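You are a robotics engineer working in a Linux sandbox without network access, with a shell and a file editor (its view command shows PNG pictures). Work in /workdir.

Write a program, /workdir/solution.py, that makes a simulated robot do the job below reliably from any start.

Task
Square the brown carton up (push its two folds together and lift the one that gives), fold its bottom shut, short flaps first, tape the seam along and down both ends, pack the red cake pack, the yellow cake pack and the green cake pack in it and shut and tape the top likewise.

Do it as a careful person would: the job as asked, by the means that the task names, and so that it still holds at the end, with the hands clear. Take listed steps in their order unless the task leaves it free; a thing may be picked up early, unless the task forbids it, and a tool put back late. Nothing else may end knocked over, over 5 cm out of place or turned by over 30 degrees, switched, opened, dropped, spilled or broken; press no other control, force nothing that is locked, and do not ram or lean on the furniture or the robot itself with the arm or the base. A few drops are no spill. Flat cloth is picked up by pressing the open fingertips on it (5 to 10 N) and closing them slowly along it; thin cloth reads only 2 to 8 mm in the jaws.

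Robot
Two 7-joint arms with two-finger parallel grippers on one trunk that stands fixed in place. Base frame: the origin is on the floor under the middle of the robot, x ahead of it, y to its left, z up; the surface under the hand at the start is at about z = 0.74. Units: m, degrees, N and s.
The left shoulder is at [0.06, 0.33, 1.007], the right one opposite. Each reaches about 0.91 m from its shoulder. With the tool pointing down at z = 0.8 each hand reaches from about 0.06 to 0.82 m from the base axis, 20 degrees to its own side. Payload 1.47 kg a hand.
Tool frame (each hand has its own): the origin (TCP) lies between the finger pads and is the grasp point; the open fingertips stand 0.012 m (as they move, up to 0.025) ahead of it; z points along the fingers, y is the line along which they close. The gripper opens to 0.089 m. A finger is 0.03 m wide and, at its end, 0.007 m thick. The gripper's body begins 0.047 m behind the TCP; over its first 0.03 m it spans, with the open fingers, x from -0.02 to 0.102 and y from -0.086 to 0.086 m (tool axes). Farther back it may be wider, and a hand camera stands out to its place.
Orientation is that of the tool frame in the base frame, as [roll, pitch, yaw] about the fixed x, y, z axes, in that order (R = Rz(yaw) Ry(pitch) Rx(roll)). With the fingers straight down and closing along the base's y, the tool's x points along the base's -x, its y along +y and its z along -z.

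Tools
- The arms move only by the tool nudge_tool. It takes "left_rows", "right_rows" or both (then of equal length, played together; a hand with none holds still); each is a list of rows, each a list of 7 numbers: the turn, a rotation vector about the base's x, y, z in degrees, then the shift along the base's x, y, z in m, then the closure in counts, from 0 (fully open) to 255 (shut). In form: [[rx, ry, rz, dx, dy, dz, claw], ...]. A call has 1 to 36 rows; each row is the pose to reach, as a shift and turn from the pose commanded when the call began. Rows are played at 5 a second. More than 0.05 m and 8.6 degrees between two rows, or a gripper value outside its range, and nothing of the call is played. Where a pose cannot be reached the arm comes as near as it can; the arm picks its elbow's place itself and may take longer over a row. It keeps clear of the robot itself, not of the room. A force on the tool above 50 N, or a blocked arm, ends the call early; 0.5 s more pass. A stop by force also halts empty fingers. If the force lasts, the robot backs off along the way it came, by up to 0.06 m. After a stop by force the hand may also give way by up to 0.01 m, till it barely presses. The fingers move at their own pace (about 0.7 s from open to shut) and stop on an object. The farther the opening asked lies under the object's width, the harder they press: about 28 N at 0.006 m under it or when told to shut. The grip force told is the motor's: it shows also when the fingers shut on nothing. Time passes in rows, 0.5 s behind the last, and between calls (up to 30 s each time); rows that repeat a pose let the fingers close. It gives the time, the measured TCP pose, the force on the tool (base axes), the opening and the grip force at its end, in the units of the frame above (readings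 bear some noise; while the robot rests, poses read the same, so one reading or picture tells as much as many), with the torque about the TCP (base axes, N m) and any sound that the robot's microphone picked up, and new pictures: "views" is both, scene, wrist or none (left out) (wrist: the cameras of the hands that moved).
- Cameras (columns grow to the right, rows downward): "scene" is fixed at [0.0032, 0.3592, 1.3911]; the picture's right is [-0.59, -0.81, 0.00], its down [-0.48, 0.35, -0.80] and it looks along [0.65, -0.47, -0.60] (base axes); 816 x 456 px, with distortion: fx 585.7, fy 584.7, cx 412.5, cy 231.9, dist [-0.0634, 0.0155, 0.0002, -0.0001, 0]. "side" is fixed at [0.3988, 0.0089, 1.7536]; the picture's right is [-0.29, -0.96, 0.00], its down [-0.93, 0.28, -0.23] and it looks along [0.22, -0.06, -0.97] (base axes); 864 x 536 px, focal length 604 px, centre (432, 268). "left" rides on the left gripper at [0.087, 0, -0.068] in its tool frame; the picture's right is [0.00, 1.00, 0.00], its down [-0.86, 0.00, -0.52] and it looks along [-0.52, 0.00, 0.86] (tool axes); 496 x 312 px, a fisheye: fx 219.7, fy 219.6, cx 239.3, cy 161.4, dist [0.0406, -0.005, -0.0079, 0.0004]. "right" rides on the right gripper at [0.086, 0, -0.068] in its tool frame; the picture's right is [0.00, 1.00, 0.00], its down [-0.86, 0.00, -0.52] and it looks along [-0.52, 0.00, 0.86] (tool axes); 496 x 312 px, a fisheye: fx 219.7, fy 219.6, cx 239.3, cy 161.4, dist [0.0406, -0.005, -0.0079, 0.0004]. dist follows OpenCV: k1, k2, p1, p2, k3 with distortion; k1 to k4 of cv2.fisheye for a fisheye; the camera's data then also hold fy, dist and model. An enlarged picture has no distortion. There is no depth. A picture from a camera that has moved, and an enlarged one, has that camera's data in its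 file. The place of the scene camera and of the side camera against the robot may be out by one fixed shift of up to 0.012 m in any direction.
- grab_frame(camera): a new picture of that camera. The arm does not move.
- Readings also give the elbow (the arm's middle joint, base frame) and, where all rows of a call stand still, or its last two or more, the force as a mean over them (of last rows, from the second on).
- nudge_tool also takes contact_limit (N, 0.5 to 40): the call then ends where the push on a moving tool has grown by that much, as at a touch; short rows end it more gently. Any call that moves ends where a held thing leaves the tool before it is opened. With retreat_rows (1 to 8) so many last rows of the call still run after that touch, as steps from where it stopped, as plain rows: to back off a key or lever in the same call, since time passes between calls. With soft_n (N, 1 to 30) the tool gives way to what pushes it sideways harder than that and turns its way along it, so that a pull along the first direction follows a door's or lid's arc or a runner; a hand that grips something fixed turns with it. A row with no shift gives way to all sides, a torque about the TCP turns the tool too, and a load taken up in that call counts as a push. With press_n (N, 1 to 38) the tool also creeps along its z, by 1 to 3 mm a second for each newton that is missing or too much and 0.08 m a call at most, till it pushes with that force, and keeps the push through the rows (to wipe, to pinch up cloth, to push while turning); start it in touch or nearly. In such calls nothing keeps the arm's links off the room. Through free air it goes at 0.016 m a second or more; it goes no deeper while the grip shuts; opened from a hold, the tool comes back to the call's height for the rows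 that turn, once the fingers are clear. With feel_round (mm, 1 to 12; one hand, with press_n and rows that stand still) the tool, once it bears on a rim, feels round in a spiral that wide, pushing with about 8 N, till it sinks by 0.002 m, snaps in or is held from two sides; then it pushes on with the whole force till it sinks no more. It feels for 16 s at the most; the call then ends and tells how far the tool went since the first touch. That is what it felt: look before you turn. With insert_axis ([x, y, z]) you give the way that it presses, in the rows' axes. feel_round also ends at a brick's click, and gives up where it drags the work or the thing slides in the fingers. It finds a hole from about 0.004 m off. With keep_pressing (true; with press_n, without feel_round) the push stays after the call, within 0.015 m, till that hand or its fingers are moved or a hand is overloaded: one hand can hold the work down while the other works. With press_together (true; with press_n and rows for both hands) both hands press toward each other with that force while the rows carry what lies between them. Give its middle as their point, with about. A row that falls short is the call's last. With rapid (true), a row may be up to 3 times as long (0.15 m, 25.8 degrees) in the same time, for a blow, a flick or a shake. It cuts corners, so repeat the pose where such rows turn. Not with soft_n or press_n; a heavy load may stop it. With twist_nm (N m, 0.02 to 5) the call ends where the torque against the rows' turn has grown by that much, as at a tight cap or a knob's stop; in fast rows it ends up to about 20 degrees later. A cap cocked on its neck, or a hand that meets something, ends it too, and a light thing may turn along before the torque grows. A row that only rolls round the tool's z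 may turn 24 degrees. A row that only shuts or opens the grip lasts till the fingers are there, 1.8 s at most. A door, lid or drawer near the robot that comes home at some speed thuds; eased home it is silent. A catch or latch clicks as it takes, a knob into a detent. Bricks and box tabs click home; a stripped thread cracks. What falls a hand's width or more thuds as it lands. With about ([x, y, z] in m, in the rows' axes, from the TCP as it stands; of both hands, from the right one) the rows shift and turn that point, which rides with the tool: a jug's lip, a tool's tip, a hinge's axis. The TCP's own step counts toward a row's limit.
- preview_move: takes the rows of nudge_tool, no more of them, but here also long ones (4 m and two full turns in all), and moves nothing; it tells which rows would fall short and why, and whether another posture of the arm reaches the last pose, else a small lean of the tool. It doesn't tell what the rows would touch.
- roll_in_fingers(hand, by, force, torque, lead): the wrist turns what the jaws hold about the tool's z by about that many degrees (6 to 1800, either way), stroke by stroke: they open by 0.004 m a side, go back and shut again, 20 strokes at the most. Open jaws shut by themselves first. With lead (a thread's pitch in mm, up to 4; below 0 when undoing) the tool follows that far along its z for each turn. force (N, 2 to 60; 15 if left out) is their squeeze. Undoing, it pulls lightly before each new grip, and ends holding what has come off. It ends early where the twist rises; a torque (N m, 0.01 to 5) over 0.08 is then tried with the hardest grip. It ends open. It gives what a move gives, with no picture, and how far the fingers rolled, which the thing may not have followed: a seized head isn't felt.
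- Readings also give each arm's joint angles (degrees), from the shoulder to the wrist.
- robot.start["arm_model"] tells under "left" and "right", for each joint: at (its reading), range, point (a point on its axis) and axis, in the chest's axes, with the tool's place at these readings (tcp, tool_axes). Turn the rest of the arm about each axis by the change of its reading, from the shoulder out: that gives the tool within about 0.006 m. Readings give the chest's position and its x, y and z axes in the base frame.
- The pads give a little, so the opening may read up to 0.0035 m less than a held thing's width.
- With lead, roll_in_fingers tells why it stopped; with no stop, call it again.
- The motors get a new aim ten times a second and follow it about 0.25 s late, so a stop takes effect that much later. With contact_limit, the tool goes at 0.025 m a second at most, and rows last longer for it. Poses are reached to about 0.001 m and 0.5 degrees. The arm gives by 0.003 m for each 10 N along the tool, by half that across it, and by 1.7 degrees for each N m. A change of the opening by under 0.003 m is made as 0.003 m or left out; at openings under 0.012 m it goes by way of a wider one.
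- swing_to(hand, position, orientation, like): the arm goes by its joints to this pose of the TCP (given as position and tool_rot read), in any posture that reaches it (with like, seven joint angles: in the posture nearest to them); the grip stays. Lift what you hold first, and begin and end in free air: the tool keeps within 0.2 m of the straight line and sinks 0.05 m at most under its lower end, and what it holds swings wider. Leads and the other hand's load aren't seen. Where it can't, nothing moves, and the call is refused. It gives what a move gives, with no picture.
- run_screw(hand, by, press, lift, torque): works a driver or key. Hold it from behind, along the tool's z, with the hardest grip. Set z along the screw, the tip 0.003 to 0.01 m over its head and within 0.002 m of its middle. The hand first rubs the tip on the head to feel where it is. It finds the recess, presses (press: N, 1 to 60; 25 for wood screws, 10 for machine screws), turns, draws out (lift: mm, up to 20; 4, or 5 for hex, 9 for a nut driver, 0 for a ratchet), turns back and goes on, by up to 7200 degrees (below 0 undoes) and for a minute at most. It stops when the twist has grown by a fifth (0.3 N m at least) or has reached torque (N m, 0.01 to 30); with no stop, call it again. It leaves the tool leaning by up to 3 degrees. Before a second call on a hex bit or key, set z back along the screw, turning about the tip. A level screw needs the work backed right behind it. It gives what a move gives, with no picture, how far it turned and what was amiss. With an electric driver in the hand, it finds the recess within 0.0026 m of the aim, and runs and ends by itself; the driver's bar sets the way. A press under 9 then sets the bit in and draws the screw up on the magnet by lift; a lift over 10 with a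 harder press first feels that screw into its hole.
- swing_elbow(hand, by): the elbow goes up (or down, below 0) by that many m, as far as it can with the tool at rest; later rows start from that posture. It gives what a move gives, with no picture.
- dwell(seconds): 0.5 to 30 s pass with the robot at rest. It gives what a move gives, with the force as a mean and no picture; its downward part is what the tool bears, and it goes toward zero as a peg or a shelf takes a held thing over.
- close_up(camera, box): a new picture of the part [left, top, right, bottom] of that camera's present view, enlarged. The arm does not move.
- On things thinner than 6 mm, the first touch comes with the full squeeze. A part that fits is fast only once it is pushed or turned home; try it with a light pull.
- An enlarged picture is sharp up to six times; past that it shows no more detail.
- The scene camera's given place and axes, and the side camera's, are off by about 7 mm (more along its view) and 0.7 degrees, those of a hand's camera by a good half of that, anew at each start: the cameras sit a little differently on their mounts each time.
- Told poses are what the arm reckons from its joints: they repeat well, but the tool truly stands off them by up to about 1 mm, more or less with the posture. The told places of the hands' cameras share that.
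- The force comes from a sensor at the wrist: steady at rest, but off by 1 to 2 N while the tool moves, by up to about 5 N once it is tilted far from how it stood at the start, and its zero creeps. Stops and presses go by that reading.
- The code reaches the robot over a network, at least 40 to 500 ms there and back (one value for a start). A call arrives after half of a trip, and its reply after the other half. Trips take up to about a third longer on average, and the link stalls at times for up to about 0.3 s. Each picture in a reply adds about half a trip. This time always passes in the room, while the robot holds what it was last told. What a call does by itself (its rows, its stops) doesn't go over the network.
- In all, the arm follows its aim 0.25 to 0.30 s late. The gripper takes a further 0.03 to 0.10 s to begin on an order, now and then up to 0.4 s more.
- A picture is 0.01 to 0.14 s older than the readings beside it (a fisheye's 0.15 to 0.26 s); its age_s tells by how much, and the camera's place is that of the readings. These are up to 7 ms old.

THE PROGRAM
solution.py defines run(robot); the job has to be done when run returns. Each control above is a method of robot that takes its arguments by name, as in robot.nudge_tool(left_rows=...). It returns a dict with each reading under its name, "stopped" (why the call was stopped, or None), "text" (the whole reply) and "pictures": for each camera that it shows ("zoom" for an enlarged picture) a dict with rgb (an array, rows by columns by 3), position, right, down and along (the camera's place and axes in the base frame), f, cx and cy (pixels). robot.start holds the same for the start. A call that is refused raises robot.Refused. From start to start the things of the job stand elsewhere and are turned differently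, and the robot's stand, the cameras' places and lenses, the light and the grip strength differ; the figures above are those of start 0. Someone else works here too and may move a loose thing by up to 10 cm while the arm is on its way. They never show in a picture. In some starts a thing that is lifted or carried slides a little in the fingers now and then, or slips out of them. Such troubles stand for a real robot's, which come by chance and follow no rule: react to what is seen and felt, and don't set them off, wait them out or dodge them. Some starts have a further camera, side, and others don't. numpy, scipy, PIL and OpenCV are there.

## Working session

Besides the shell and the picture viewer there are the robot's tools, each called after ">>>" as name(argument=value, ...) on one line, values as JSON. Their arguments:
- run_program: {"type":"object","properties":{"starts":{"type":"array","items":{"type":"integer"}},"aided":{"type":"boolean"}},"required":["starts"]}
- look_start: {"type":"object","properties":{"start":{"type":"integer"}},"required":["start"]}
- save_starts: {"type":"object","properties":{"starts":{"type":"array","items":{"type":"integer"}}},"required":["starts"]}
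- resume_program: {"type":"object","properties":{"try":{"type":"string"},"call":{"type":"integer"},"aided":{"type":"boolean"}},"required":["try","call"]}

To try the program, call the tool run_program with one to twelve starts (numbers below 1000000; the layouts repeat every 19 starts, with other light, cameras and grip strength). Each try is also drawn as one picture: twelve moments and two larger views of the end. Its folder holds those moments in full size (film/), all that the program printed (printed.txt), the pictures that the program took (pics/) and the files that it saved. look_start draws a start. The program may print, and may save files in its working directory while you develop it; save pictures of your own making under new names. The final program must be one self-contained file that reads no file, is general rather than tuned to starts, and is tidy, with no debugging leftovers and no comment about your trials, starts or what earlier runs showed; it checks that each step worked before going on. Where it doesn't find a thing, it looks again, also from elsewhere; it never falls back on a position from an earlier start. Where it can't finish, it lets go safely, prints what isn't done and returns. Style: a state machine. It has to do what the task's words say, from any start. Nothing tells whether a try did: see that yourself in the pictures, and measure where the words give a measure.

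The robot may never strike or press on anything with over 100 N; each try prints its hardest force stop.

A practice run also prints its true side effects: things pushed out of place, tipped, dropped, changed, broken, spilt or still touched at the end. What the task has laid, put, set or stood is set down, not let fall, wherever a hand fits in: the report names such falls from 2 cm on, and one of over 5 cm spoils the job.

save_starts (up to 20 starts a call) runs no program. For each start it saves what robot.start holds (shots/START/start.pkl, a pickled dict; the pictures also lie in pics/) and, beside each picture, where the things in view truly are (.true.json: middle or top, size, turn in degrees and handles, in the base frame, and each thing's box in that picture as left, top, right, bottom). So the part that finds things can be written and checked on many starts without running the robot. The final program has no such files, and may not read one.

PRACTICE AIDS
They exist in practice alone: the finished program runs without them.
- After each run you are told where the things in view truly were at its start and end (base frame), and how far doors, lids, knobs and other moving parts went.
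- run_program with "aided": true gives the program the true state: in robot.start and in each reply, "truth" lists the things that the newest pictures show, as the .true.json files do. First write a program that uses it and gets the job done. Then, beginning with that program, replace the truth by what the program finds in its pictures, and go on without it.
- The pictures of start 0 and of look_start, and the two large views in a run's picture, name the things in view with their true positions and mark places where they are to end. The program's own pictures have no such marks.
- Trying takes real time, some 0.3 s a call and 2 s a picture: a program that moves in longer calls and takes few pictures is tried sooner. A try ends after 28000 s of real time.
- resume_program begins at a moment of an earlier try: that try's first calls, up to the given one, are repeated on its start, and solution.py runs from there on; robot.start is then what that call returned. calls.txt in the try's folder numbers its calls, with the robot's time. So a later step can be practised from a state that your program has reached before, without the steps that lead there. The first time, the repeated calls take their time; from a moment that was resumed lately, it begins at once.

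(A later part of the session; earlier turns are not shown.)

```bash
cd /workdir && cat dev/f_head.py dev/f_eyes.py
```

```text
"""Square up a flat carton, fold and tape its bottom, pack three cake packs in it, fold and tape its top.

The job is a state machine (class Job). Below it lie the two arms with a clearance model and a planner
(Arm, Hands), and the eyes, which fit models made of boxes to the hand cameras' pictures (View, Thing).
Lengths are in metres, angles in degrees, forces in newtons, all in the base frame unless said otherwise.
"""
import collections
import copy
import itertools
import re

import cv2
import numpy as np
from scipy.spatial.transform import Rotation

X, Y, Z = EYE = np.eye(3)
HANDS = ('left', 'right')
OTHER = dict(zip(HANDS, HANDS[::-1]))
TABLE = 0.74

# The carton: length and width between its folds, the board, the flaps, and how far their hinges lie from its middle.
LENGTH, WIDTH, BOARD, FLAP = 0.210, 0.160, 0.003, 0.081
LONG_HINGE, SHORT_HINGE = 0.0457, 0.0417
PACK = np.array([0.135, 0.056, 0.038])
PACKS = ('red', 'yellow', 'green')
LEFT, RIGHT, NEAR, FAR = range(4)

Pose = collections.namedtuple('Pose', 'p R claw')
Way = collections.namedtuple('Way', 'poses postures balls option margins score')


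class Trouble(Exception):
    """A step did not come out as it should."""


def require(condition, otherwise):
    if not condition:
        raise Trouble(otherwise)


# ---------------------------------------------------------------------------------------------- geometry

def sin(angle):
    return np.sin(np.radians(angle))


def cos(angle):
    return np.cos(np.radians(angle))


def unit(v):
    v = np.asarray(v, float)
    return v / np.linalg.norm(v, axis=-1, keepdims=True)


def turn(axis, angle):
    K = np.cross(EYE, unit(axis))
    return EYE + sin(angle) * K + (1 - cos(angle)) * K @ K


def heading(angle):
    return np.array([cos(angle), sin(angle), 0.0])


def bearing(v):
    return np.degrees(np.arctan2(v[1], v[0]))


def wrap(angle, period=360):
    return (angle + period / 2) % period - period / 2


def shortfall(value, wanted):
    return np.maximum(wanted - value, 0)


def frame(z, x_hint):
    """Axes with this z, and x as near to x_hint as can be."""
    z = unit(z)
    x = unit(x_hint - z * (z @ x_hint))
    return np.column_stack([x, np.cross(z, x), z])


def lean(toward, angle, also_toward=X, also_angle=0):
    """The tool's z when it points down and the wrist leans over in one or two level directions."""
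    return unit(-Z - toward * sin(angle) / cos(angle) - also_toward * sin(also_angle) / cos(also_angle))


def box(centre, axes, size):
    """A box as a 3 x 5 array: its axes, its centre and its half sizes."""
    return np.column_stack([axes, centre, np.asarray(size, float) / 2])


def placed(boxes, axes, origin):
    boxes = np.array(boxes, float)
    boxes[:, :, :4] = axes @ boxes[:, :, :4]
    boxes[:, :, 3] += origin
    return boxes


def disc(centre, radius, height):
    return [box(centre, turn(Z, a), [2.01 * radius * cos(11.25), 2.01 * radius * sin(11.25), height])
            for a in np.arange(0, 180, 22.5)]


def corners(boxes):
    signs = np.array(list(itertools.product((-1, 1), repeat=3)))
    return np.concatenate([b[:, 3] + (signs * b[:, 4]) @ b[:, :3].T for b in boxes])


def distance(points, boxes):
    """From each point to the nearest box; below 0 inside."""
    least = np.ones(points.shape[:-1])
    for b in boxes:
        out = np.abs((points - b[:, 3]) @ b[:, :3]) - b[:, 4]
        deepest = np.maximum(np.maximum(out[..., 0], out[..., 1]), out[..., 2])
        out = np.maximum(out, 0)
        least = np.minimum(least, np.sqrt(np.einsum('...i,...i', out, out)) + np.minimum(deepest, 0))
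    return least


def inside(points, outline):
    """How far within a convex outline on the table the points lie."""
    normals = unit((np.roll(outline, -1, 0) - outline) @ [[0, 1], [-1, 0]])
    normals *= np.sign((outline.mean(0) - outline[0]) @ normals[0])
    return (points[..., :2] @ normals.T - (outline * normals).sum(1)).min(-1)


def first_hit(origin, rays, boxes):
    """How far each ray goes before it meets a box."""
    least = np.full(len(rays), np.inf)
    for b in boxes:
        start, pace = (origin - b[:, 3]) @ b[:, :3], rays @ b[:, :3] + 1e-12
        one, other = (-b[:, 4] - start) / pace, (b[:, 4] - start) / pace
        enter, leave = np.minimum(one, other).max(1), np.maximum(one, other).min(1)
        least = np.where((enter <= leave) & (enter > 0), np.minimum(least, enter), least)
    return least


# ---------------------------------------------------------------------------------------------- eyes

class Camera:
    """What is learnt about a hand's camera: how it sits on its mount, and how it shows the table's colour."""
    spread = np.array([0.007] * 3 + [0.004] * 3)

    def __init__(self):
        self.numbers = np.zeros(6)
        self.table_tint = np.array([-0.32, -0.13])


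class View:
    """A fisheye picture, its colours sorted into kinds, and the part of it that the robot does not hide."""

    def __init__(self, picture, camera, balls):
        self.camera, self.picture = camera, picture
        self.told_axes = np.column_stack([picture['right'], picture['down'], picture['along']])
        self.focal = np.array([picture['f'], picture['fy']])
        self.middle = np.array([picture['cx'], picture['cy']])
        self.rgb = picture['rgb'].astype(np.float32)
        self.free = self.unhidden(balls)
        self.kinds = self.sort_colours()

    def pose(self):
        twist, shift = np.split(self.camera.numbers, 2)
        return self.picture['position'] + self.told_axes @ shift, self.told_axes @ Rotation.from_rotvec(twist).as_matrix()

    def bend(self, angle):
        return angle * np.polyval([*self.picture['dist'][::-1], 1], angle * angle)

    def pixels(self, points):
        origin, axes = self.pose()
        d = (points - origin) @ axes
        off = np.hypot(d[..., 0], d[..., 1]) + 1e-12
        angle = np.minimum(np.arctan2(off, d[..., 2]), 1.4)
        return d[..., :2] * (self.bend(angle) / off)[..., None] * self.focal + self.middle

    def read(self, image, points):
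        """The image's values where these points show; 0 outside it."""
        uv = self.pixels(points).reshape(-1, 2).astype(np.float32)
        count = len(uv)
        uv = np.resize(uv, (count // 1024 + 1, 1024, 2))
        values = cv2.remap(image, uv, None, cv2.INTER_LINEAR).reshape(-1, *image.shape[2:])[:count]
        return values.reshape(points.shape[:-1] + image.shape[2:])

    def unhidden(self, balls):
        rows, columns = self.rgb.shape[:2]
        grid = (np.stack(np.meshgrid(np.arange(0.5, columns, 2), np.arange(0.5, rows, 2)), -1) - self.middle) / self.focal
        off = np.linalg.norm(grid, axis=-1, keepdims=True) + 1e-9
        angles = np.linspace(0, 1.4, 100)
        angle = np.interp(off, self.bend(angles), angles)
        origin, axes = self.pose()
        rays = np.concatenate([grid / off * np.sin(angle), np.cos(angle)], -1) @ axes.T
        free = angle[..., 0] < 1.06
        for *centre, radius in balls:
            to = centre - origin
            if to @ to > (radius + 0.012) ** 2:
                free &= rays @ to < np.sqrt(to @ to - (radius + 0.006) ** 2)
        free = cv2.resize(free.astype(np.float32), (columns, rows), interpolation=cv2.INTER_NEAREST)
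        free[:2] = free[-2:] = free[:, :2] = free[:, -2:] = 0
        return free

    def sort_colours(self):
        """Maps from 0 to 1, from red and blue against green, taken relative to the table top."""
        smooth = cv2.GaussianBlur(self.rgb, (0, 0), 0.8) + 8
        tint = np.log(smooth[..., [0, 2]] / smooth[..., 1:2])
        for reach in (0.17, 0.08):
            top = (np.abs(tint - self.camera.table_tint).max(-1) < reach) & (smooth[..., 1] > 45) & (self.free > 0)
            if top.mean() > 0.04:
                self.camera.table_tint = np.median(tint[top], axis=0)
        red, blue = np.moveaxis(tint - self.camera.table_tint, -1, 0)

        def above(value, low, high):
            return np.clip((value - low) / (high - low), 0, 1).astype(np.float32)

        def around(at_red, at_blue, wide_red, wide_blue):
            return 1 - above(np.hypot((red - at_red) / wide_red, (blue - at_blue) / wide_blue), 0.6, 1.4)

        lit = above(smooth.max(-1), 22, 34)
        table, card = around(0.02, 0, 0.17, 0.10) * lit, around(0.48, -0.17, 0.20, 0.15) * lit
        warm = above(red, 0.2, 0.36) * above(-blue, 0, 0.1)
        return {'table': table, 'card': card, 'carton': warm * (1 - above(red - blue, 1.5, 1.8)) * lit,
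                'tape': above(red, 0.5, 0.6) * above(-blue, 0.3, 0.45),
                'pack': (1 - table) * (1 - card),
                'white': around(0.32, 0.08, 0.15, 0.13) * above(smooth[..., 1], 60, 90),
                'blue': above(blue - red / 2, 0.15, 0.35) * above(blue, 0.1, 0.25) * lit,
                'red': above(red + blue / 2, 0.55, 0.8),
                'yellow': above(-blue - red, 0, 0.2) * above(red, 0.2, 0.35),
                'green': above(-blue - red / 2, 0.08, 0.22) * (1 - above(red, 0.1, 0.25))}

    def shows_tape(self, points, across):
        """Whether the carton is more orange at these points than beside them, or else shines there."""
        def colour(offset):
            spots = points[:, None] + offset * np.array([-1.25, -1, -0.75, 0.75, 1, 1.25])[:, None] * across
            return np.log(np.median(self.read(self.rgb, spots), axis=1) + 8)

        red, _, blue = (colour(0.012) - colour(0.046)).T
        return (red - blue > 0.15) | (blue > 0.17)

    def grain(self, sights):
        """The size of a pixel at the ends of these lines of sight, but no finer than the models are."""
        return np.maximum(np.linalg.norm(sights, axis=1) / self.focal[0], 0.0012)

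    def edges(self, kind, points, outward, reach):
        """How far outward from each point that kind of colour ends, whether it does, and whether it could show."""
        steps = np.arange(-reach - 4, reach + 5)
        pixel = self.grain(points - self.pose()[0])
        lines = points[:, None] + steps[:, None] * (outward * pixel[:, None])[:, None]
        colour, free = self.read(self.kinds[kind], lines), self.read(self.free, lines) > 0.99
        windows = np.lib.stride_tricks.sliding_window_view
        drop = windows(colour, 9, 1) @ np.array([1, 2, 2, 1, 0, -1, -2, -2, -1]) / 6 * windows(free, 9, 1).all(-1)
        best = (drop * (1 - 0.3 * np.abs(steps[4:-4]) / reach)).argmax(1)
        each = np.arange(len(points))
        rgb = windows(self.read(self.rgb, lines), 7, 1)[each, best + 1]
        inner, outer = rgb[..., 0], rgb[..., -1]
        share = np.einsum('nck,nc->nk', rgb[..., 1:-1] - outer[..., None], inner - outer)
        share = np.clip(share / (((inner - outer) ** 2).sum(1, keepdims=True) + 1e-6), 0, 1)
        place = best - reach - 2.5 + share.sum(1)
        return place * pixel, drop[each, best] > 0.35, free[:, reach:reach + 9].all(1)


class Plan:
    """Views laid together as maps from above."""
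    CELL = 0.005
    XS, YS = np.arange(0.1, 1.25, CELL), np.arange(-0.95, 0.75, CELL)

    def __init__(self, views):
        self.views, self.maps = views, {}

    def map(self, kind, height):
        """How much each place at this height shows in that kind of colour; a fifth where no view shows it."""
        if (kind, height) not in self.maps:
            points = np.stack(np.broadcast_arrays(self.XS[:, None], self.YS, TABLE + height), -1)
            sums = sum(v.read(np.dstack([v.kinds[kind] * v.free, v.free]), points) for v in self.views)
            self.maps[kind, height] = (sums[..., 0] + 0.01) / (sums[..., 1] + 0.05)
        return self.maps[kind, height]

    def table(self):
        """The outline of the table top."""
        top = cv2.morphologyEx((self.map('table', 0) > 0.6).astype(np.uint8), cv2.MORPH_OPEN, np.ones((5, 5)))
        _, labels, stats, _ = cv2.connectedComponentsWithStats(top)
        rows, columns = np.nonzero(top * (stats[labels, cv2.CC_STAT_AREA] > 0.03 * top.sum()))
        return cv2.convexHull(np.column_stack([self.XS[rows], self.YS[columns]]).astype(np.float32))[:, 0].astype(float)

    def candidates(self, thing, table, reach, count=3):
        """Places and yaws on the table, within reach of where the thing was, at which its pattern fits best."""
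        places = np.stack(np.broadcast_arrays(self.XS[:, None], self.YS), -1)
        on_table = (inside(places, table) > 0.015) & (np.linalg.norm(places - thing.numbers[:2], axis=-1) < reach)
        cells = int(max(np.abs(patch[2]).max() for patch in thing.pattern()) * 1.25 / self.CELL) + 1
        x, y = np.mgrid[-cells:cells + 1, -cells:cells + 1] * self.CELL
        scores = np.zeros((len(thing.yaws), *on_table.shape), np.float32)
        for score, yaw in zip(scores, thing.yaws):
            u, v = x * cos(yaw) + y * sin(yaw), y * cos(yaw) - x * sin(yaw)
            for kind, height, (u0, u1, v0, v1), weight in thing.pattern():
                patch = (u0 < u) & (u < u1) & (v0 < v) & (v < v1)
                score += weight * cv2.filter2D(self.map(kind, height), -1, patch / patch.sum())
        scores *= on_table
        found = []
        for _ in range(count):
            k, i, j = np.unravel_index(scores.argmax(), scores.shape)
            found.append((scores[k, i, j], [self.XS[i], self.YS[j], thing.yaws[k]]))
            scores[np.abs(wrap(thing.yaws - thing.yaws[k], thing.period)) < 25, max(i - 5, 0):i + 6, max(j - 5, 0):j + 6] = 0
        return [place for score, place in found if score > 0.7 * found[0][0]]


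class Thing:
    """A model made of boxes, each with its kind of colour. Its numbers begin with x, y and yaw."""
    name, spread, tolerance = 'thing', np.array([0.05, 0.05, 20]), 0.007
    yaws, period, least_seen = np.arange(-180, 0, 6), 180, 25

    def __init__(self, *numbers):
        self.numbers = np.array(numbers, float)
        self.quality = self.seen = 0
        self.kinds = np.array([kind for kind, _ in self.parts()])
        self.marks = np.array([[i, axis, *np.insert(signs, axis, (2 * k + 1) / count - 1)]
                               for i, (kind, b) in enumerate(self.parts()) if kind
                               for axis, count in enumerate(np.rint(b[:, 4] / 0.006).astype(int))
                               for signs in itertools.product((-1.0, 1.0), repeat=2) for k in range(count)])

    def parts(self):
        """Kinds of colour and boxes, in its own frame. A box without a kind only hides what is behind it."""
        raise NotImplementedError

    def pattern(self):
        """What it shows from above: kinds of colour, heights, rectangles in its own frame, and weights."""
        raise NotImplementedError

    def pose(self):
        return turn(Z, self.numbers[2]), np.array([*self.numbers[:2], TABLE])

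    def boxes(self):
        return placed([b for _, b in self.parts()], *self.pose())

    def bulk(self):
        """The boxes to keep clear of."""
        return self.boxes()

    def middle(self):
        return self.boxes()[0, :, 3]

    def found(self):
        return self.quality > 0.55 and self.seen >= self.least_seen

    def merit(self):
        return self.quality ** 2 * self.seen ** 0.5

    def looks_right(self, views):
        """Whether the outline that was found is this thing's and not another's."""
        return True

    def shapes(self):
        """Other shapes that it may have taken."""
        return []

    def apart_from(self, other):
        x, y, yaw = (self.numbers - other.numbers)[:3]
        return np.hypot(x, y) > self.tolerance or abs(yaw) > 6

    def become(self, other):
        vars(self).update(vars(other))

    def mark_points(self, boxes, which):
        """Places along the boxes' edges, and the directions of those edges."""
        marks = self.marks[which]
        b = boxes[marks[:, 0].astype(int)]
        return (b[:, :, 3] + np.einsum('nij,nj->ni', b[:, :, :3], marks[:, 2:] * b[:, :, 4]),
                b[np.arange(len(b)), :, marks[:, 1].astype(int)])

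    def sight(self, view, others, reach):
        """Which marks lie on an outline found in the view, the planes through the camera in which it was found,
        and how many marks should show."""
        boxes, (eye, axes) = self.boxes(), view.pose()
        chosen, planes, due = [np.zeros(0, int)], [np.zeros((0, 3))], 0
        for kind in sorted(set(self.kinds) - {''}):
            which = np.flatnonzero(self.kinds[self.marks[:, 0].astype(int)] == kind)
            points, along = self.mark_points(boxes, which)
            across = np.cross(along, unit(points - eye))
            slanted, across = np.linalg.norm(across, axis=1) > 0.3, unit(across + 1e-9)
            hits = np.isfinite([first_hit(eye, unit(points + s * across - eye), boxes[self.kinds == kind])
                                for s in (-0.006, -0.0015, 0.0015, 0.006)])
            side = (np.array([1, 1, -1, -1]) @ hits / 2).astype(int) * slanted
            which, points, along, outward = (a[side != 0] for a in (which, points, along, across * side[:, None]))
            hiding = [*others, *boxes[self.kinds != kind]]
            clear = np.all([first_hit(eye, unit(points + s * outward - eye), hiding) > np.linalg.norm(points - eye, axis=1) - 0.006
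                            for s in (-0.004, 0.004)], axis=0)
            if clear.any():
                offset, found, shows = view.edges(kind, points, outward, reach)
                chosen.append(which[found & clear])
                planes.append((unit(np.cross(along, points + offset[:, None] * outward - eye)) @ axes)[found & clear])
                due += (shows & clear).sum()
        return np.concatenate(chosen), np.concatenate(planes), due


def adjust(things, views, others, reaches=(20, 12, 6, 3, 3), cameras=()):
    """Change the numbers of the things, and of the cameras, till the outlines lie on the edges in the views."""
    owners = [*things, *cameras]
    first, spread = (np.concatenate([getattr(o, name) for o in owners]) for name in ('numbers', 'spread'))
    cuts = np.cumsum([len(o.numbers) for o in owners])[:-1]

    def misses(change):
        for owner, numbers in zip(owners, np.split(first + change * spread, cuts)):
            owner.numbers = numbers
        poses, found = [v.pose() for v in views], []
        for thing, sights in zip(things, sightings):
            boxes, parts = thing.boxes(), []
            for view, (eye, axes), (which, planes, _) in zip(views, poses, sights):
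                lines = thing.mark_points(boxes, which)[0] - eye
                parts.append((lines @ axes * planes).sum(1) / view.grain(lines))
            found.append(np.concatenate(parts))
        return found

    change, one = np.zeros(len(first)), np.eye(len(first))
    for reach in reaches:
        sightings = [[t.sight(v, [*others, *(b for u in things if u is not t for b in u.boxes())], reach) for v in views]
                     for t in things]
        miss = np.concatenate(misses(change))
        slope = np.array([np.concatenate(misses(change + 0.01 * e)) - miss for e in one]) / 0.01
        step = 0 * change
        for scale in (1, 0.5, 0.3, 0.2, 0.2):
            weighted = slope * 0.5 / (1 + ((miss + step @ slope) / (scale * reach)) ** 2)
            step = np.linalg.solve(weighted @ slope.T + one, -weighted @ miss - change)
        change = change + step
        left = misses(change)
    for thing, sights, miss in zip(things, sightings, left):
        thing.seen = sum(due for _, _, due in sights)
        thing.quality = (np.abs(miss) < 1.5).sum() / (thing.seen + 5)


def locate(thing, views, others, table, reach):
    """A copy of the thing, fitted where it was or wherever else within reach of there it fits better."""
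    was, fits = thing.numbers, []
    for x, y, yaw in [was[:3], *Plan(views).candidates(thing, table, reach)]:
        fit = copy.copy(thing)
        fit.numbers = np.array([x, y, was[2] + wrap(yaw - was[2], thing.period), *was[3:]])
        adjust([fit], views, others)
        fit.quality *= fit.looks_right(views)
        fits.append(fit)
    return max(fits, key=Thing.merit)


class Pack(Thing):
    """A cake pack, lying on a face or on a long side, on the table or on the carton's floor."""

    def __init__(self, colour, x, y, yaw, size=PACK):
        self.colour, self.name, self.size, self.floor = colour, colour + ' pack', size, 0.0
        self.grip_width = size[1]
        super().__init__(x, y, yaw)

    def parts(self):
        return [('pack', box([0, 0, self.size[2] / 2], EYE, self.size))]

    def pose(self):
        return turn(Z, self.numbers[2]), np.array([*self.numbers[:2], TABLE + self.floor])

    def shapes(self):
        return [Pack(self.colour, *self.numbers, self.size[[0, 2, 1]])]

    def balls(self):
        return np.array([(s, 0, self.size[2] / 2, 0.034) for s in (-0.042, 0, 0.042)])

    def looks_right(self, views):
        b, spots = self.boxes()[0], np.array(list(itertools.product(np.linspace(-0.8, 0.8, 7), (-0.6, 0, 0.6), [1])))
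        top = b[:, 3] + (spots * b[:, 4]) @ b[:, :3].T
        shown = {colour: sum(v.read(v.kinds[colour] * v.free, top).sum() for v in views) for colour in PACKS}
        return shown[self.colour] == max(shown.values()) > 2

    def pattern(self):
        (u, v), top = self.size[:2] / 2, self.floor + self.size[2]
        return [(self.colour, top, (-u, u, -v, v), 1), (self.colour, self.floor, (-u, u, -v, v), 0.5),
                ('pack', top, (-u, u, -v, v), 0.5),
                (self.colour, top, (-u - 0.03, u + 0.03, -v - 0.03, v + 0.03), -0.5)]


class Gun(Thing):
    """The tape gun on its side: x runs along the handle toward the roller, z along the roll's axle."""
    name, yaws, period, grip_width = 'tape gun', np.arange(-180, 180, 6), 360, 0.022
    ROLLER, ROLLER_RADIUS = np.array([0.140, -0.049, 0.029]), 0.014

    def balls(self):
        return np.array([*((*([0.033, 0.01, 0.029] + 0.028 * heading(a)), 0.031) for a in range(0, 360, 60)),
                         (0.14, -0.049, 0.042, 0.016), (0.14, -0.049, 0.016, 0.016), (0.105, -0.03, 0.029, 0.028),
                         (-0.14, -0.0175, 0.029, 0.018), (-0.11, -0.0175, 0.029, 0.018)])

    def parts(self):
        return [('blue', box([-0.0915, -0.0175, 0.029], EYE, [0.123, 0.022, 0.028])),
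                *(('blue', b) for b in disc([0.033, 0.01, 0.053], 0.0365, 0.002)),
                *(('tape', b) for b in disc([0.033, 0.01, 0.029], 0.0525, 0.048)),
                ('', box([0.115, -0.042, 0.027], EYE, [0.078, 0.042, 0.05]))]

    def pattern(self):
        return [('blue', 0.04, (-0.15, -0.03, -0.029, -0.006), 1), ('blue', 0.053, (0.005, 0.061, -0.018, 0.038), 1),
                ('tape', 0.053, (-0.02, 0.086, -0.043, 0.063), 1)]

    def bulk(self):
        return placed([self.parts()[0][1], box([0.067, 0, 0.029], EYE, [0.174, 0.125, 0.058])], *self.pose())


class Held(Thing):
    """A thing in a hand's jaws. They close across its y at a point of it, and are pitched toward its x.

    Its numbers: how far they have slid along its x and z since, and pivoted."""
    spread, least_seen = np.array([0.006, 0.006, 8]), 8

    def __init__(self, thing, hand, point, pitch):
        self.thing, self.hand, self.point, self.pitch, self.tool = thing, hand, np.array(point), pitch, None
        super().__init__(0, 0, 0)

    def parts(self):
        return self.thing.parts()

    def grip(self):
        """The tool's axes and place in the thing's frame."""
        along, up, pivot = self.numbers
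        return frame([sin(self.pitch + pivot), 0, -cos(self.pitch + pivot)], X), self.point + [along, 0, up]

    def pose(self):
        R, p = self.grip()
        return self.tool.R @ R.T, self.tool.p - self.tool.R @ R.T @ p

    def hand_for(self, axes, origin, claw=255, lift=0.0):
        """The pose of the hand that gives the thing this pose, or one that much higher."""
        R, p = self.grip()
        return Pose(origin + axes @ p + lift * Z, axes @ R, claw)

    def balls(self):
        (R, p), balls = self.grip(), self.thing.balls()
        return np.column_stack([(balls[:, :3] - p) @ R, balls[:, 3]])


class Leaflet(Thing):
    """A leaning board; its origin is the middle of its lower edge."""
    period = 360

    def parts(self):
        slope = turn(X, 63)
        return [('white', box(slope @ [0, 0.1485, -0.001], slope, [0.42, 0.297, 0.002])),
                ('', box([0, 0.165, 0.125], EYE, [0.40, 0.055, 0.25]))]

    def pattern(self):
        return [('white', 0, (-0.2, 0.2, 0, 0.03), 1), ('white', 0, (-0.2, 0.2, -0.03, 0), -1),
                ('table', 0, (-0.2, 0.2, 0, 0.05), -0.5), ('white', 0, (-0.27, -0.22, 0, 0.03), -0.6),
                ('white', 0, (0.22, 0.27, 0, 0.03), -0.6)]


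class Carton(Thing):
    """The carton, lying or standing. Its own x runs along its length, its own y toward its far or upper end.

    Its numbers: x and y of its middle when square, yaw, the angle between its walls, and how far the left, right, near
    and far flaps of that end are folded in. The flaps of the other end are open or shut."""
    name, tolerance = 'carton', 0.01

    def __init__(self, standing, other_end_shut, x, y, yaw, squareness=90, flaps=(0, 0, 0, 0), give=(3, 3)):
        self.standing, self.other_end_shut = standing, other_end_shut
        self.spread = np.array([0.05, 0.05, 20, give[0], *np.broadcast_to(give[1], 4)])
        super().__init__(x, y, yaw, squareness, *flaps)

    def pose(self):
        height = LONG_HINGE + (BOARD / 2 if self.other_end_shut else FLAP) if self.standing else WIDTH / 2 + BOARD
        return turn(Z, self.numbers[2]) @ turn(X, 90 * self.standing), np.array([*self.numbers[:2], TABLE + height])

    def parts(self):
        return [('carton', b) for b in self.boards(self.numbers[4:])]

    def middle(self):
        return self.boxes()[:4, :, 3].mean(0)

    def is_shut(self):
        return self.numbers[6:].min() > 78

    def shapes(self):
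        if self.standing:
            return [Carton(True, self.other_end_shut, *self.numbers[:4], (short, short, near, far), (2, 15))
                    for short, near, far in ((0, 0, 0), (0, -24, -24), (65, -10, -10), (87, 50, -10), (87, 50, 50), (90, 90, 90))]
        angles = () if self.is_shut() else (2, 20, 40, 60, 80, 100)
        return [Carton(False, False, *self.numbers[:3], angle, give=(12, 2)) for angle in angles]

    def level_axes(self):
        """Along it from left to right, and across it from near to far."""
        return heading(self.numbers[2]), heading(self.numbers[2] + 90)

    def folded(self, short, near=None, far=None):
        """Its boxes with the flaps at these angles; the long ones stay as they are unless given."""
        long = [self.numbers[6 + k] if angle is None else angle for k, angle in enumerate((near, far))]
        return placed(self.boards([short, short, *long]), *self.pose())

    def hinge(self, flap):
        """The middle of a flap's hinge, and the way inward from it."""
        b = self.folded(0, 0, 0)[8 + flap]
        return b[:, 3] - FLAP / 2 * b[:, 1], b[:, 2]

    def boards(self, flaps):
        """Four walls, four flaps of the other end, and four flaps at these angles."""
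        side = np.array([cos(self.numbers[3]), 0, sin(self.numbers[3])])
        middle, walls, shut, folded = (side - Z) * WIDTH / 2, [], [], []
        for at, along, angle in zip((-X * LENGTH, X * LENGTH, side * WIDTH, -side * WIDTH), (-side, side, -X, X), flaps):
            short = abs(at[0]) == LENGTH
            width, hinge = (WIDTH, SHORT_HINGE) if short else (LENGTH, LONG_HINGE)
            axes = np.column_stack([along, Y, np.cross(along, Y)])
            centre = middle + at / 2 - axes[:, 2] * BOARD / 2
            walls.append(box(centre, axes, [width + BOARD, 2 * hinge + BOARD, BOARD]))
            for end, fold, found in ((-1, 90 * self.other_end_shut, shut), (1, angle, folded)):
                tilted = axes @ turn(X, end * fold)
                found.append(box(centre + end * (hinge * Y + FLAP / 2 * tilted[:, 1]), tilted, [width - 0.006 * short, FLAP, BOARD]))
        return walls + shut + folded

    def pattern(self):
        u, v, shear = LENGTH / 2, LONG_HINGE + FLAP, WIDTH * cos(self.numbers[3])
        if self.standing:
            return [('card', h, (-u, u, -WIDTH / 2, WIDTH / 2), 1) for h in (0, self.pose()[1][2] - TABLE + LONG_HINGE)]
        near = -LONG_HINGE if self.other_end_shut else -v
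        return [('card', 0.003, (-u, u, near, v), 1),
                ('card', 0.006 + WIDTH * sin(self.numbers[3]), (shear - u, shear + u, near, v), 1),
                ('card', 0.003, (-u - 0.03, u + max(shear, 0) + 0.03, near - 0.03, v + 0.03), -0.5)]
```

```bash
cd /workdir && cat dev/f_arm.py dev/f_hands.py
```

```text
# ---------------------------------------------------------------------------------------------- arms

def opening(claw):
    return max(0.0888 - 0.000346 * claw, 0.0)


def claw_for(width):
    return int(np.clip(round((opening(0) - width) / 0.000346), 0, 255))


def fingertip(claw):
    """How far the fingertips stand ahead of the TCP."""
    return np.interp(claw, [0, 95, 140], [0.012, 0.022, 0.0245])


def hand_balls(claw):
    """Balls (x, y, z, radius) that stand for a hand, in its tool frame; the first FINGERS of them are the fingers."""
    half, tip = opening(claw) / 2, fingertip(claw)
    wide, back = (np.interp(half, [0, 0.028, 0.044], values) for values in ([0.036, 0.061, 0.07], [0.052, 0.057, 0.068]))
    paired = [(-0.007, half + 0.003, tip - 0.008, 0.008), (0.007, half + 0.003, tip - 0.008, 0.008),
              (0, half + 0.002, tip - 0.035, 0.015), (0, wide, -back, 0.018), (0, (half + wide) / 2, -0.035, 0.015),
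              (0, 0.031, -0.068, 0.022), (0, 0.024, -0.098, 0.029), (0, 0.018, -0.13, 0.035)]
    single = [(0, 0, -0.068, 0.022), (0, 0, -0.17, 0.043), (0, 0, -0.21, 0.043), (0, 0, -0.25, 0.043),
              (-0.034, 0, -0.1, 0.025), (0.087, 0, -0.068, 0.023), (0.058, 0, -0.105, 0.018)]
    return np.array([(x, s * y, z, r) for x, y, z, r in paired for s in (-1, 1)] + single)


FINGERS, LINKS = 6, 7


class Arm:
    """The kinematics of one arm, for many postures at once."""

    def __init__(self, start, hand):
        model, chest, origin = start['arm_model'][hand], np.array(start['chest axes']).T, np.array(start['chest position'])
        self.at, (self.low, self.high) = np.array(model['at']), np.array(model['range'], float).T
        self.points, self.axes = np.array(model['point']) @ chest.T + origin, unit(np.array(model['axis']) @ chest.T)
        self.tcp = chest @ model['tcp'] + origin
        self.tool = Rotation.from_matrix(chest @ np.array(model['tool_axes']).T).as_matrix()
        self.crosses = np.array([np.cross(EYE, a) for a in self.axes])
        self.shoulder = self.points[1]
        q = np.random.default_rng(0).uniform(self.low, self.high, (8000, 7))
        joints = self.forward(q)[2]
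        self.seeds = q[(joints[:, 3, 2] > 1.1) & (joints[:, 3, 0] > 0) & (joints[:, 5, 0] > 0.15) & (q[:, 3] > 60)]

    def forward(self, q):
        """The TCP, the tool's axes, and the joints' places and axes."""
        q = np.radians(np.atleast_2d(q) - self.at)[:, :, None, None]
        R, shift, joints, axes = np.tile(EYE, (len(q), 1, 1)), 0, [], []
        for i, K in enumerate(self.crosses):
            joints.append(R @ self.points[i] + shift)
            axes.append(R @ self.axes[i])
            R = R @ (EYE + np.sin(q[:, i]) * K + (1 - np.cos(q[:, i])) * (K @ K))
            shift = joints[-1] - R @ self.points[i]
        return R @ self.tcp + shift, R @ self.tool, np.stack(joints, 1), np.stack(axes, 1)

    def solve(self, p, R, q, steps=30):
        """Postures near to q for these poses, and by how much they miss them."""
        q, low, high = np.array(np.atleast_2d(q), float), self.low + 3, self.high - 3
        for left in range(steps, -1, -1):
            tcp, tool, joints, axes = self.forward(q)
            miss = np.hstack([p - tcp, 0.25 * Rotation.from_matrix(R @ tool.transpose(0, 2, 1)).as_rotvec()])
            error = np.linalg.norm(miss, axis=1)
            if left == 0 or error.max() < 2e-4:
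                return q, error
            moves = np.concatenate([np.cross(axes, tcp[:, None] - joints), 0.25 * axes], 2)
            for _ in range(2):
                damped = moves.transpose(0, 2, 1) @ moves + (1e-5 + 0.05 * error ** 2)[:, None, None] * np.eye(6)
                step = (moves @ np.linalg.solve(damped, miss[..., None]))[..., 0]
                moves = moves * ~(((q <= low) & (step < 0)) | ((q >= high) & (step > 0)))[..., None]
            q = np.clip(q + np.degrees(step / np.maximum(2 * np.abs(step).max(1, keepdims=True), 1)), low, high)

    def balls(self, q, claw, load=()):
        """Balls for the hand, for what it holds, and for the arm (the wrist last but two, the elbow last)."""
        tcp, tool, joints, _ = self.forward(q)
        own = np.array([*hand_balls(claw), *load])
        elbow, wrist = joints[:, 3], joints[:, 5]
        links = [((wrist + tcp - 0.247 * tool[:, :, 2]) / 2, 0.05), (0.75 * wrist + 0.25 * elbow, 0.052),
                 ((wrist + elbow) / 2, 0.055), (0.25 * wrist + 0.75 * elbow, 0.065), (wrist, 0.062),
                 ((elbow + self.shoulder) / 2, 0.075), (elbow, 0.075)]
        centres = np.concatenate([tcp[:, None] + own[:, :3] @ tool.transpose(0, 2, 1), np.stack([c for c, _ in links], 1)], 1)
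        return np.dstack([centres, np.tile([*own[:, 3], *(r for _, r in links)], (len(tcp), 1))])

    def ease(self, q, balls):
        """How far the joints are from their stops, and the arm from being stretched or cramped; 1 is ample."""
        wrist, elbow = balls[:, -3, :3], balls[:, -1, :3]
        stops = np.min([*(q - self.low).T, *(self.high - q).T, np.abs(q[:, 5]) + 5], axis=0) - 3
        stretch = np.min([0.649 - np.linalg.norm(wrist - self.shoulder, axis=1), elbow[:, 0] + 0.04, elbow[:, 2] - 1.04], axis=0)
        return stops / 20, stretch / 0.04


def shifted(pose, shift):
    return pose._replace(p=pose.p + shift)


def tips_on(point, normal, R, claw):
    """The pose that sets the fingertips, centred over the point, against a plane through it."""
    reach = 0.015 * abs(normal @ R[:, 0]) + (opening(claw) / 2 + 0.007) * abs(normal @ R[:, 1])
    return Pose(point + normal * reach - R[:, 2] * fingertip(claw), R, claw)


def edge_at(point, R, side, claw):
    """The pose that has the fingertips' edge at the point: the edge on the camera's side (1) or on the other (-1)."""
    return Pose(point - R @ [side * 0.015, 0, fingertip(claw)], R, claw)


def ball_gap(balls, others):
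    """From each ball to the nearest of the others."""
    least = np.ones(balls.shape[:-1])
    centres = np.ascontiguousarray(balls[..., :3])
    squares = np.einsum('...i,...i', centres, centres)
    for other in others:
        least = np.minimum(least, np.sqrt(np.abs(squares - centres @ (2 * other[:3]) + other[:3] @ other[:3])) - other[3])
    return least - balls[..., 3]


def clearance(balls, avoid, near, beside):
    """The least gap for each set of an arm's balls. The fingers may come closer to all things, and touch the near ones."""
    gap = distance(balls[..., :3], avoid) - balls[..., 3]
    gap[:, :FINGERS] += 0.02
    rest = balls[:, FINGERS:]
    gap[:, FINGERS:] = np.minimum(gap[:, FINGERS:], distance(rest[..., :3], near) - rest[..., 3] + 0.012)
    return np.minimum(gap, ball_gap(balls, beside)).min(1)


def comfort(margin):
    return np.interp(margin, [-0.2, 0, 0.3, 1, 1.5], [-4, -1, 0.3, 1, 1.1])


class Hands:
    """Both arms: what they were last told, what they report, and how they get about."""

    def __init__(self, robot):
        self.robot, self.reading, self.heard = robot, robot.start, ''
        self.arms = {h: Arm(robot.start, h) for h in HANDS}
        self.aim = {h: self.pose(h, claw_for(self.width(h))) for h in HANDS}
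        self.load = {h: () for h in HANDS}
        self.chance, self.effort, self.table = np.random.default_rng(0), 1, None

    def call(self, name, **arguments):
        reply = getattr(self.robot, name)(**arguments)
        if 'left_position' in reply:
            self.reading = reply
        self.heard += str(reply.get('heard') or '')
        return reply

    def pose(self, hand, claw=None):
        return Pose(np.array(self.reading[hand + '_position']),
                    Rotation.from_euler('xyz', self.reading[hand + '_tool_rot'], degrees=True).as_matrix(),
                    self.aim[hand].claw if claw is None else claw)

    def joints(self, hand):
        return np.array(self.reading[hand + '_joint angles'])

    def force(self, hand):
        return np.array(self.reading[hand + '_force'])

    def width(self, hand):
        return self.reading[hand + '_width']

    def squeezes(self, hand):
        return self.reading[hand + '_finger_force'] > 3 and self.width(hand) > 0.004

    def balls(self, hand):
        return self.arms[hand].balls(self.joints(hand), self.aim[hand].claw, self.load[hand])[0]

    def wait(self, seconds):
        self.call('dwell', seconds=seconds)

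    def move(self, speed, touch=None, **ways):
        """Lead the hands through their lists of poses, together. With touch, tell whether a push that hard ended it."""
        rows = {h: [self.aim[h]] for h in ways}
        for k in range(max(map(len, ways.values()))):
            legs = {h: (rows[h][-1], way[min(k, len(way) - 1)]) for h, way in ways.items()}
            turns = {h: Rotation.from_matrix(b.R @ a.R.T) for h, (a, b) in legs.items()}
            count = int(np.ceil(max(max(1, 5 * np.linalg.norm(b.p - a.p) / speed, np.degrees(turns[h].magnitude()) / 7)
                                    for h, (a, b) in legs.items()) - 1e-6))
            for h, (a, b) in legs.items():
                rows[h] += [Pose(a.p + f * (b.p - a.p), Rotation.from_rotvec(f * turns[h].as_rotvec()).as_matrix() @ a.R,
                                 round(a.claw + f * (b.claw - a.claw))) for f in np.arange(1, count + 1) / count]
        rows = {h: way[1:] for h, way in rows.items()}
        while all(rows.values()):
            played = min(36, *map(len, rows.values()))
            reply = self.call('nudge_tool', **({'contact_limit': touch} if touch else {}), **{
                h + '_rows': [[*Rotation.from_matrix(R @ self.aim[h].R.T).as_rotvec(degrees=True).tolist(),
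                               *(p - self.aim[h].p).tolist(), int(claw)] for p, R, claw in way[:played]]
                for h, way in rows.items()})
            stop, short = reply['stopped'], any('short' in key for key in reply)
            if stop:
                played = int((re.findall(r'row (\d+)', stop) or [played])[0])
            self.aim.update({h: way[max(played, 1) - 1] for h, way in rows.items()})
            if stop or short:
                missed = max(np.linalg.norm(self.pose(h).p - self.aim[h].p) for h in rows)
                self.aim = {h: self.pose(h) if h in rows or 'force' in str(stop) else self.aim[h] for h in HANDS}
                if stop and touch and 'as was asked' in stop:
                    return True
                if (stop and ('left the tool' not in stop or any(len(self.load[h]) for h in rows))) or missed > 0.04:
                    raise Trouble(stop or 'a hand could not reach its place')
                return self.move(speed, touch, **{h: way[played - 1:] for h, way in rows.items()}) if stop else False
            rows = {h: way[played:] for h, way in rows.items()}
        return False

    def shift(self, hand, shift, speed=0.1, touch=None):
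        return self.move(speed, touch, **{hand: [shifted(self.aim[hand], shift)]})

    def grip(self, hand, claw):
        self.move(0.1, **{hand: [self.aim[hand]._replace(claw=claw)] * 2})

    def push(self, hand, direction, zero):
        """How hard the hand pushes that way, beyond the force read when it was free."""
        return (zero - self.force(hand)) @ direction

    def press(self, hand, direction, force, zero, give=0.0007):
        """Step forth or back along the direction till the hand pushes that hard, and tell how far it went.

        give is how far the hand yields to one newton."""
        gone = 0
        for _ in range(10):
            missing = force - self.push(hand, direction, zero)
            if -0.3 * force < missing < 0.1 * force:
                break
            step = np.clip(missing * give, -4 * give, 0.002 + 0.3 * give * force)
            gone += step
            require(abs(gone) <= 0.013 + 1.5 * give * force, f'the {hand} hand did not meet what it was to press on')
            self.shift(hand, step * direction, 0.03)
        return gone

    def plans(self, hand, options, make, avoid, near=None, beside=None, like=None, seeds=24):
        """For each option, make gives a list of poses: these as ways for the arm, those that it can follow best first.

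        The arm keeps off the boxes in avoid. For each pose, near holds boxes that only the fingers may touch, and
        beside the other arm's balls. A posture like the given one, or else like the present one, is preferred."""
        arm, options = self.arms[hand], list(options)
        ways = [make(*option) for option in options]
        starts = np.array([self.joints(hand) if like is None else like, *arm.seeds[:seeds * self.effort]])
        owner, q = np.repeat(np.arange(len(ways)), len(starts)), np.tile(starts, (len(ways), 1))
        postures, margins = np.zeros((len(q), 0, 7)), np.full((len(q), 4), 1.5)
        for k, poses in enumerate(zip(*ways)):
            q, error = arm.solve(np.array([x.p for x in poses])[owner], np.array([x.R for x in poses])[owner], q, 8 if k else 25)
            balls = arm.balls(q, poses[0].claw, self.load[hand])
            margins = np.minimum(margins, np.column_stack([np.full(len(q), 1.5), *arm.ease(q, balls), 1.5 - error / 0.001]))
            able = margins.min(1) > -0.2
            margins[able, 0] = np.minimum(margins[able, 0], clearance(balls[able], avoid, near[k] if near else (),
                                                                      beside[k] if beside else ()) / 0.03)
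            keep = margins.min(1) > -0.2
            if not keep.any():
                return []
            postures = np.concatenate([postures, q[:, None]], 1)
            owner, q, postures, margins = owner[keep], q[keep], postures[keep], margins[keep]
        joints = arm.forward(postures[:, 0])[2]
        scores = (comfort(margins).sum(1) + 4 * np.minimum(joints[:, 3, 2], 1.24) - 0.4 * (postures[:, 0, 5] < 0)
                  - (0.003 if like is None else 0.01) * np.abs(postures[:, 0] - starts[0]).max(1))
        kinds = np.column_stack([owner, np.rint(joints[:, 5] / 0.08)])
        ranked = np.argsort(-scores)
        best = ranked[np.sort(np.unique(kinds[ranked], axis=0, return_index=True)[1])][:150]
        balls = np.stack([arm.balls(postures[best, k], pose.claw, self.load[hand]) for k, pose in enumerate(ways[0])], 1)
        return [Way(ways[owner[i]], postures[i], b, options[owner[i]], margins[i], scores[i]) for i, b in zip(best, balls)]

    def plan(self, hand, *arguments, **named):
        ways = self.plans(hand, *arguments, **named)
        require(ways, f'the {hand} arm has no clear way for the next move')
        return ways[0]

    @staticmethod
    def pair(lefts, rights):
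        """Of these ways for the two arms, the two that go best together."""
        def swept(way):
            return np.vstack(way.balls[[0, len(way.balls) // 2, -1]])

        require(lefts and rights, 'an arm has no clear way for the next move')
        balls, scores = np.array([swept(way) for way in rights]), np.array([way.score for way in rights])
        best, chosen = -np.inf, None
        for left in lefts:
            if left.score + scores[0] + comfort(np.inf) > best:
                margins = ball_gap(balls, swept(left)).min(1) / 0.03
                totals = np.where(margins > -0.2, left.score + scores + comfort(margins), -np.inf)
                if totals.max() > best:
                    best, chosen = totals.max(), {'left': left, 'right': rights[totals.argmax()]}
        require(chosen, 'the arms have no clear way beside each other')
        return chosen

    def swing(self, hand, goal, stride=45):
        """Go to a posture by the joints, in strides so short that the robot takes no way of its own."""
        begin = self.joints(hand)
        for q in np.linspace(begin, goal, int(np.abs(goal - begin).max() / stride) + 2)[1:]:
            (p,), (R,), _, _ = self.arms[hand].forward(q)
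            try:
                reply = self.call('swing_to', hand=hand, position=p.tolist(), like=q.tolist(),
                                  orientation=Rotation.from_matrix(R).as_euler('xyz', degrees=True).tolist())
            except self.robot.Refused:
                require(stride > 12, f'the {hand} arm cannot swing there')
                self.swing(hand, q, stride / 2)
                continue
            self.aim[hand] = self.pose(hand) if reply['stopped'] else Pose(p, R, self.aim[hand].claw)
            require(not reply['stopped'], reply['stopped'])

    def toll(self, hand, a, b, avoid, claw=0):
        """For each pair of postures: the length of the swing between them, and a heavy charge for coming near to things.

        A load is to be kept low and well over the table."""
        arm, load = self.arms[hand], self.load[hand]
        a, b = np.broadcast_arrays(a, b)
        q, length = np.linspace(a, b, 16).reshape(-1, 7), np.abs(a - b).max(-1).ravel()
        balls = arm.balls(q, min(claw, self.aim[hand].claw), load)
        gap = np.minimum(distance(balls[..., :3], avoid) - balls[..., 3], ball_gap(balls, self.balls(OTHER[hand])))
        gap = np.minimum(gap, np.minimum(balls[..., 0] + 0.02, 1.6 - balls[..., 2])).min(1).reshape(16, -1)
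        wanted = np.minimum(np.linspace(gap[0], gap[-1], 16) - 0.005, 0.03 if len(load) else 0.05)
        charge = 100 * shortfall(gap, wanted).max(0) + 1000 * shortfall(gap, np.minimum(wanted, 0.005)).max(0)
        charge += 0.3 * shortfall(gap[[0, -1]], 0.05).sum(0) * shortfall(30, length)
        if len(load):
            centre = balls[:, -LINKS - len(load):-LINKS, :3].mean(1)
            risk = 6 * (centre[:, 2] - TABLE) + 30 * shortfall(inside(centre, self.table), 0.12)
            charge += risk.reshape(16, -1).mean(0) * length / 300
            charge += 2 * shortfall(0.5, arm.forward(q)[1][:, 2, 2]).reshape(16, -1).max(0)
        return (charge + length / 300 + 0.15 * (length > 0.5)).reshape(a.shape[:-1])

    def handiest(self, hand, ways, posture, avoid, at=0):
        """Of these ways, the one that is good in itself and has its pose of that number a short swing from a posture."""
        require(ways, f'the {hand} arm has no clear way for the next move')
        tolls = self.toll(hand, posture, np.array([way.postures[at] for way in ways]), avoid, 255)
        return ways[np.argmax([way.score for way in ways] - np.minimum(tolls, 3 + tolls / 20))]

    def travel(self, hand, way, avoid):
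        """Go through free air to the beginning of a way: straight by the joints, or lifted, or by a posture between."""
        arm, claw = self.arms[hand], way.poses[0].claw
        inward = unit([-0.3, 0.5 * np.sign(arm.shoulder[1]), 0])
        lifts = np.array([0 * Z, 0.06 * Z, 0.13 * Z, 0.06 * (Z + inward), 0.13 * (Z + inward), 0.22 * (Z + inward)])

        def lifted(q):
            p, R, _, _ = arm.forward(q)
            found, error = arm.solve(p + lifts, R, np.tile(q, (len(lifts), 1)))
            return found[error < 0.001]

        def cost(a, b):
            return self.toll(hand, a, b, avoid, claw)

        first, last = self.joints(hand), way.postures[0]
        if np.abs(first - last).max() > 1:
            outs, ins = lifted(first), lifted(last)
            leave, arrive = cost(first, outs), cost(last, ins)
            totals = leave[:, None] + cost(outs[:, None], ins) + arrive
            i, j = np.unravel_index(totals.argmin(), totals.shape)
            total, route = totals.min(), [outs[i], ins[j]]
            for spread, good in ((25, 0.9), (40, 2), (60, 4)):
                if total > np.abs(first - last).max() / 300 + good:
                    middles = np.clip(self.chance.normal((first + last) / 2, spread, (80, 7)), arm.low + 5, arm.high - 5)
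                    middles = middles[np.argsort(-np.minimum(*arm.ease(middles, arm.balls(middles, claw))))[:40]]
                    ahead, behind = leave + cost(outs, middles[:, None]), arrive + cost(ins, middles[:, None])
                    k = (ahead.min(1) + behind.min(1)).argmin()
                    if ahead[k].min() + behind[k].min() < total:
                        total, route = ahead[k].min() + behind[k].min(), [outs[ahead[k].argmin()], middles[k], ins[behind[k].argmin()]]
            require(total < 10, f'the {hand} arm has no clear way to the next place')
            for begin, goal in zip([first, *route], [*route, last]):
                if np.abs(goal - begin).max() > 0.5:
                    self.swing(hand, goal)
        if claw != self.aim[hand].claw or np.linalg.norm(way.poses[0].p - self.aim[hand].p) > 0.001:
            self.move(0.1, **{hand: way.poses[:1] * 2})
```

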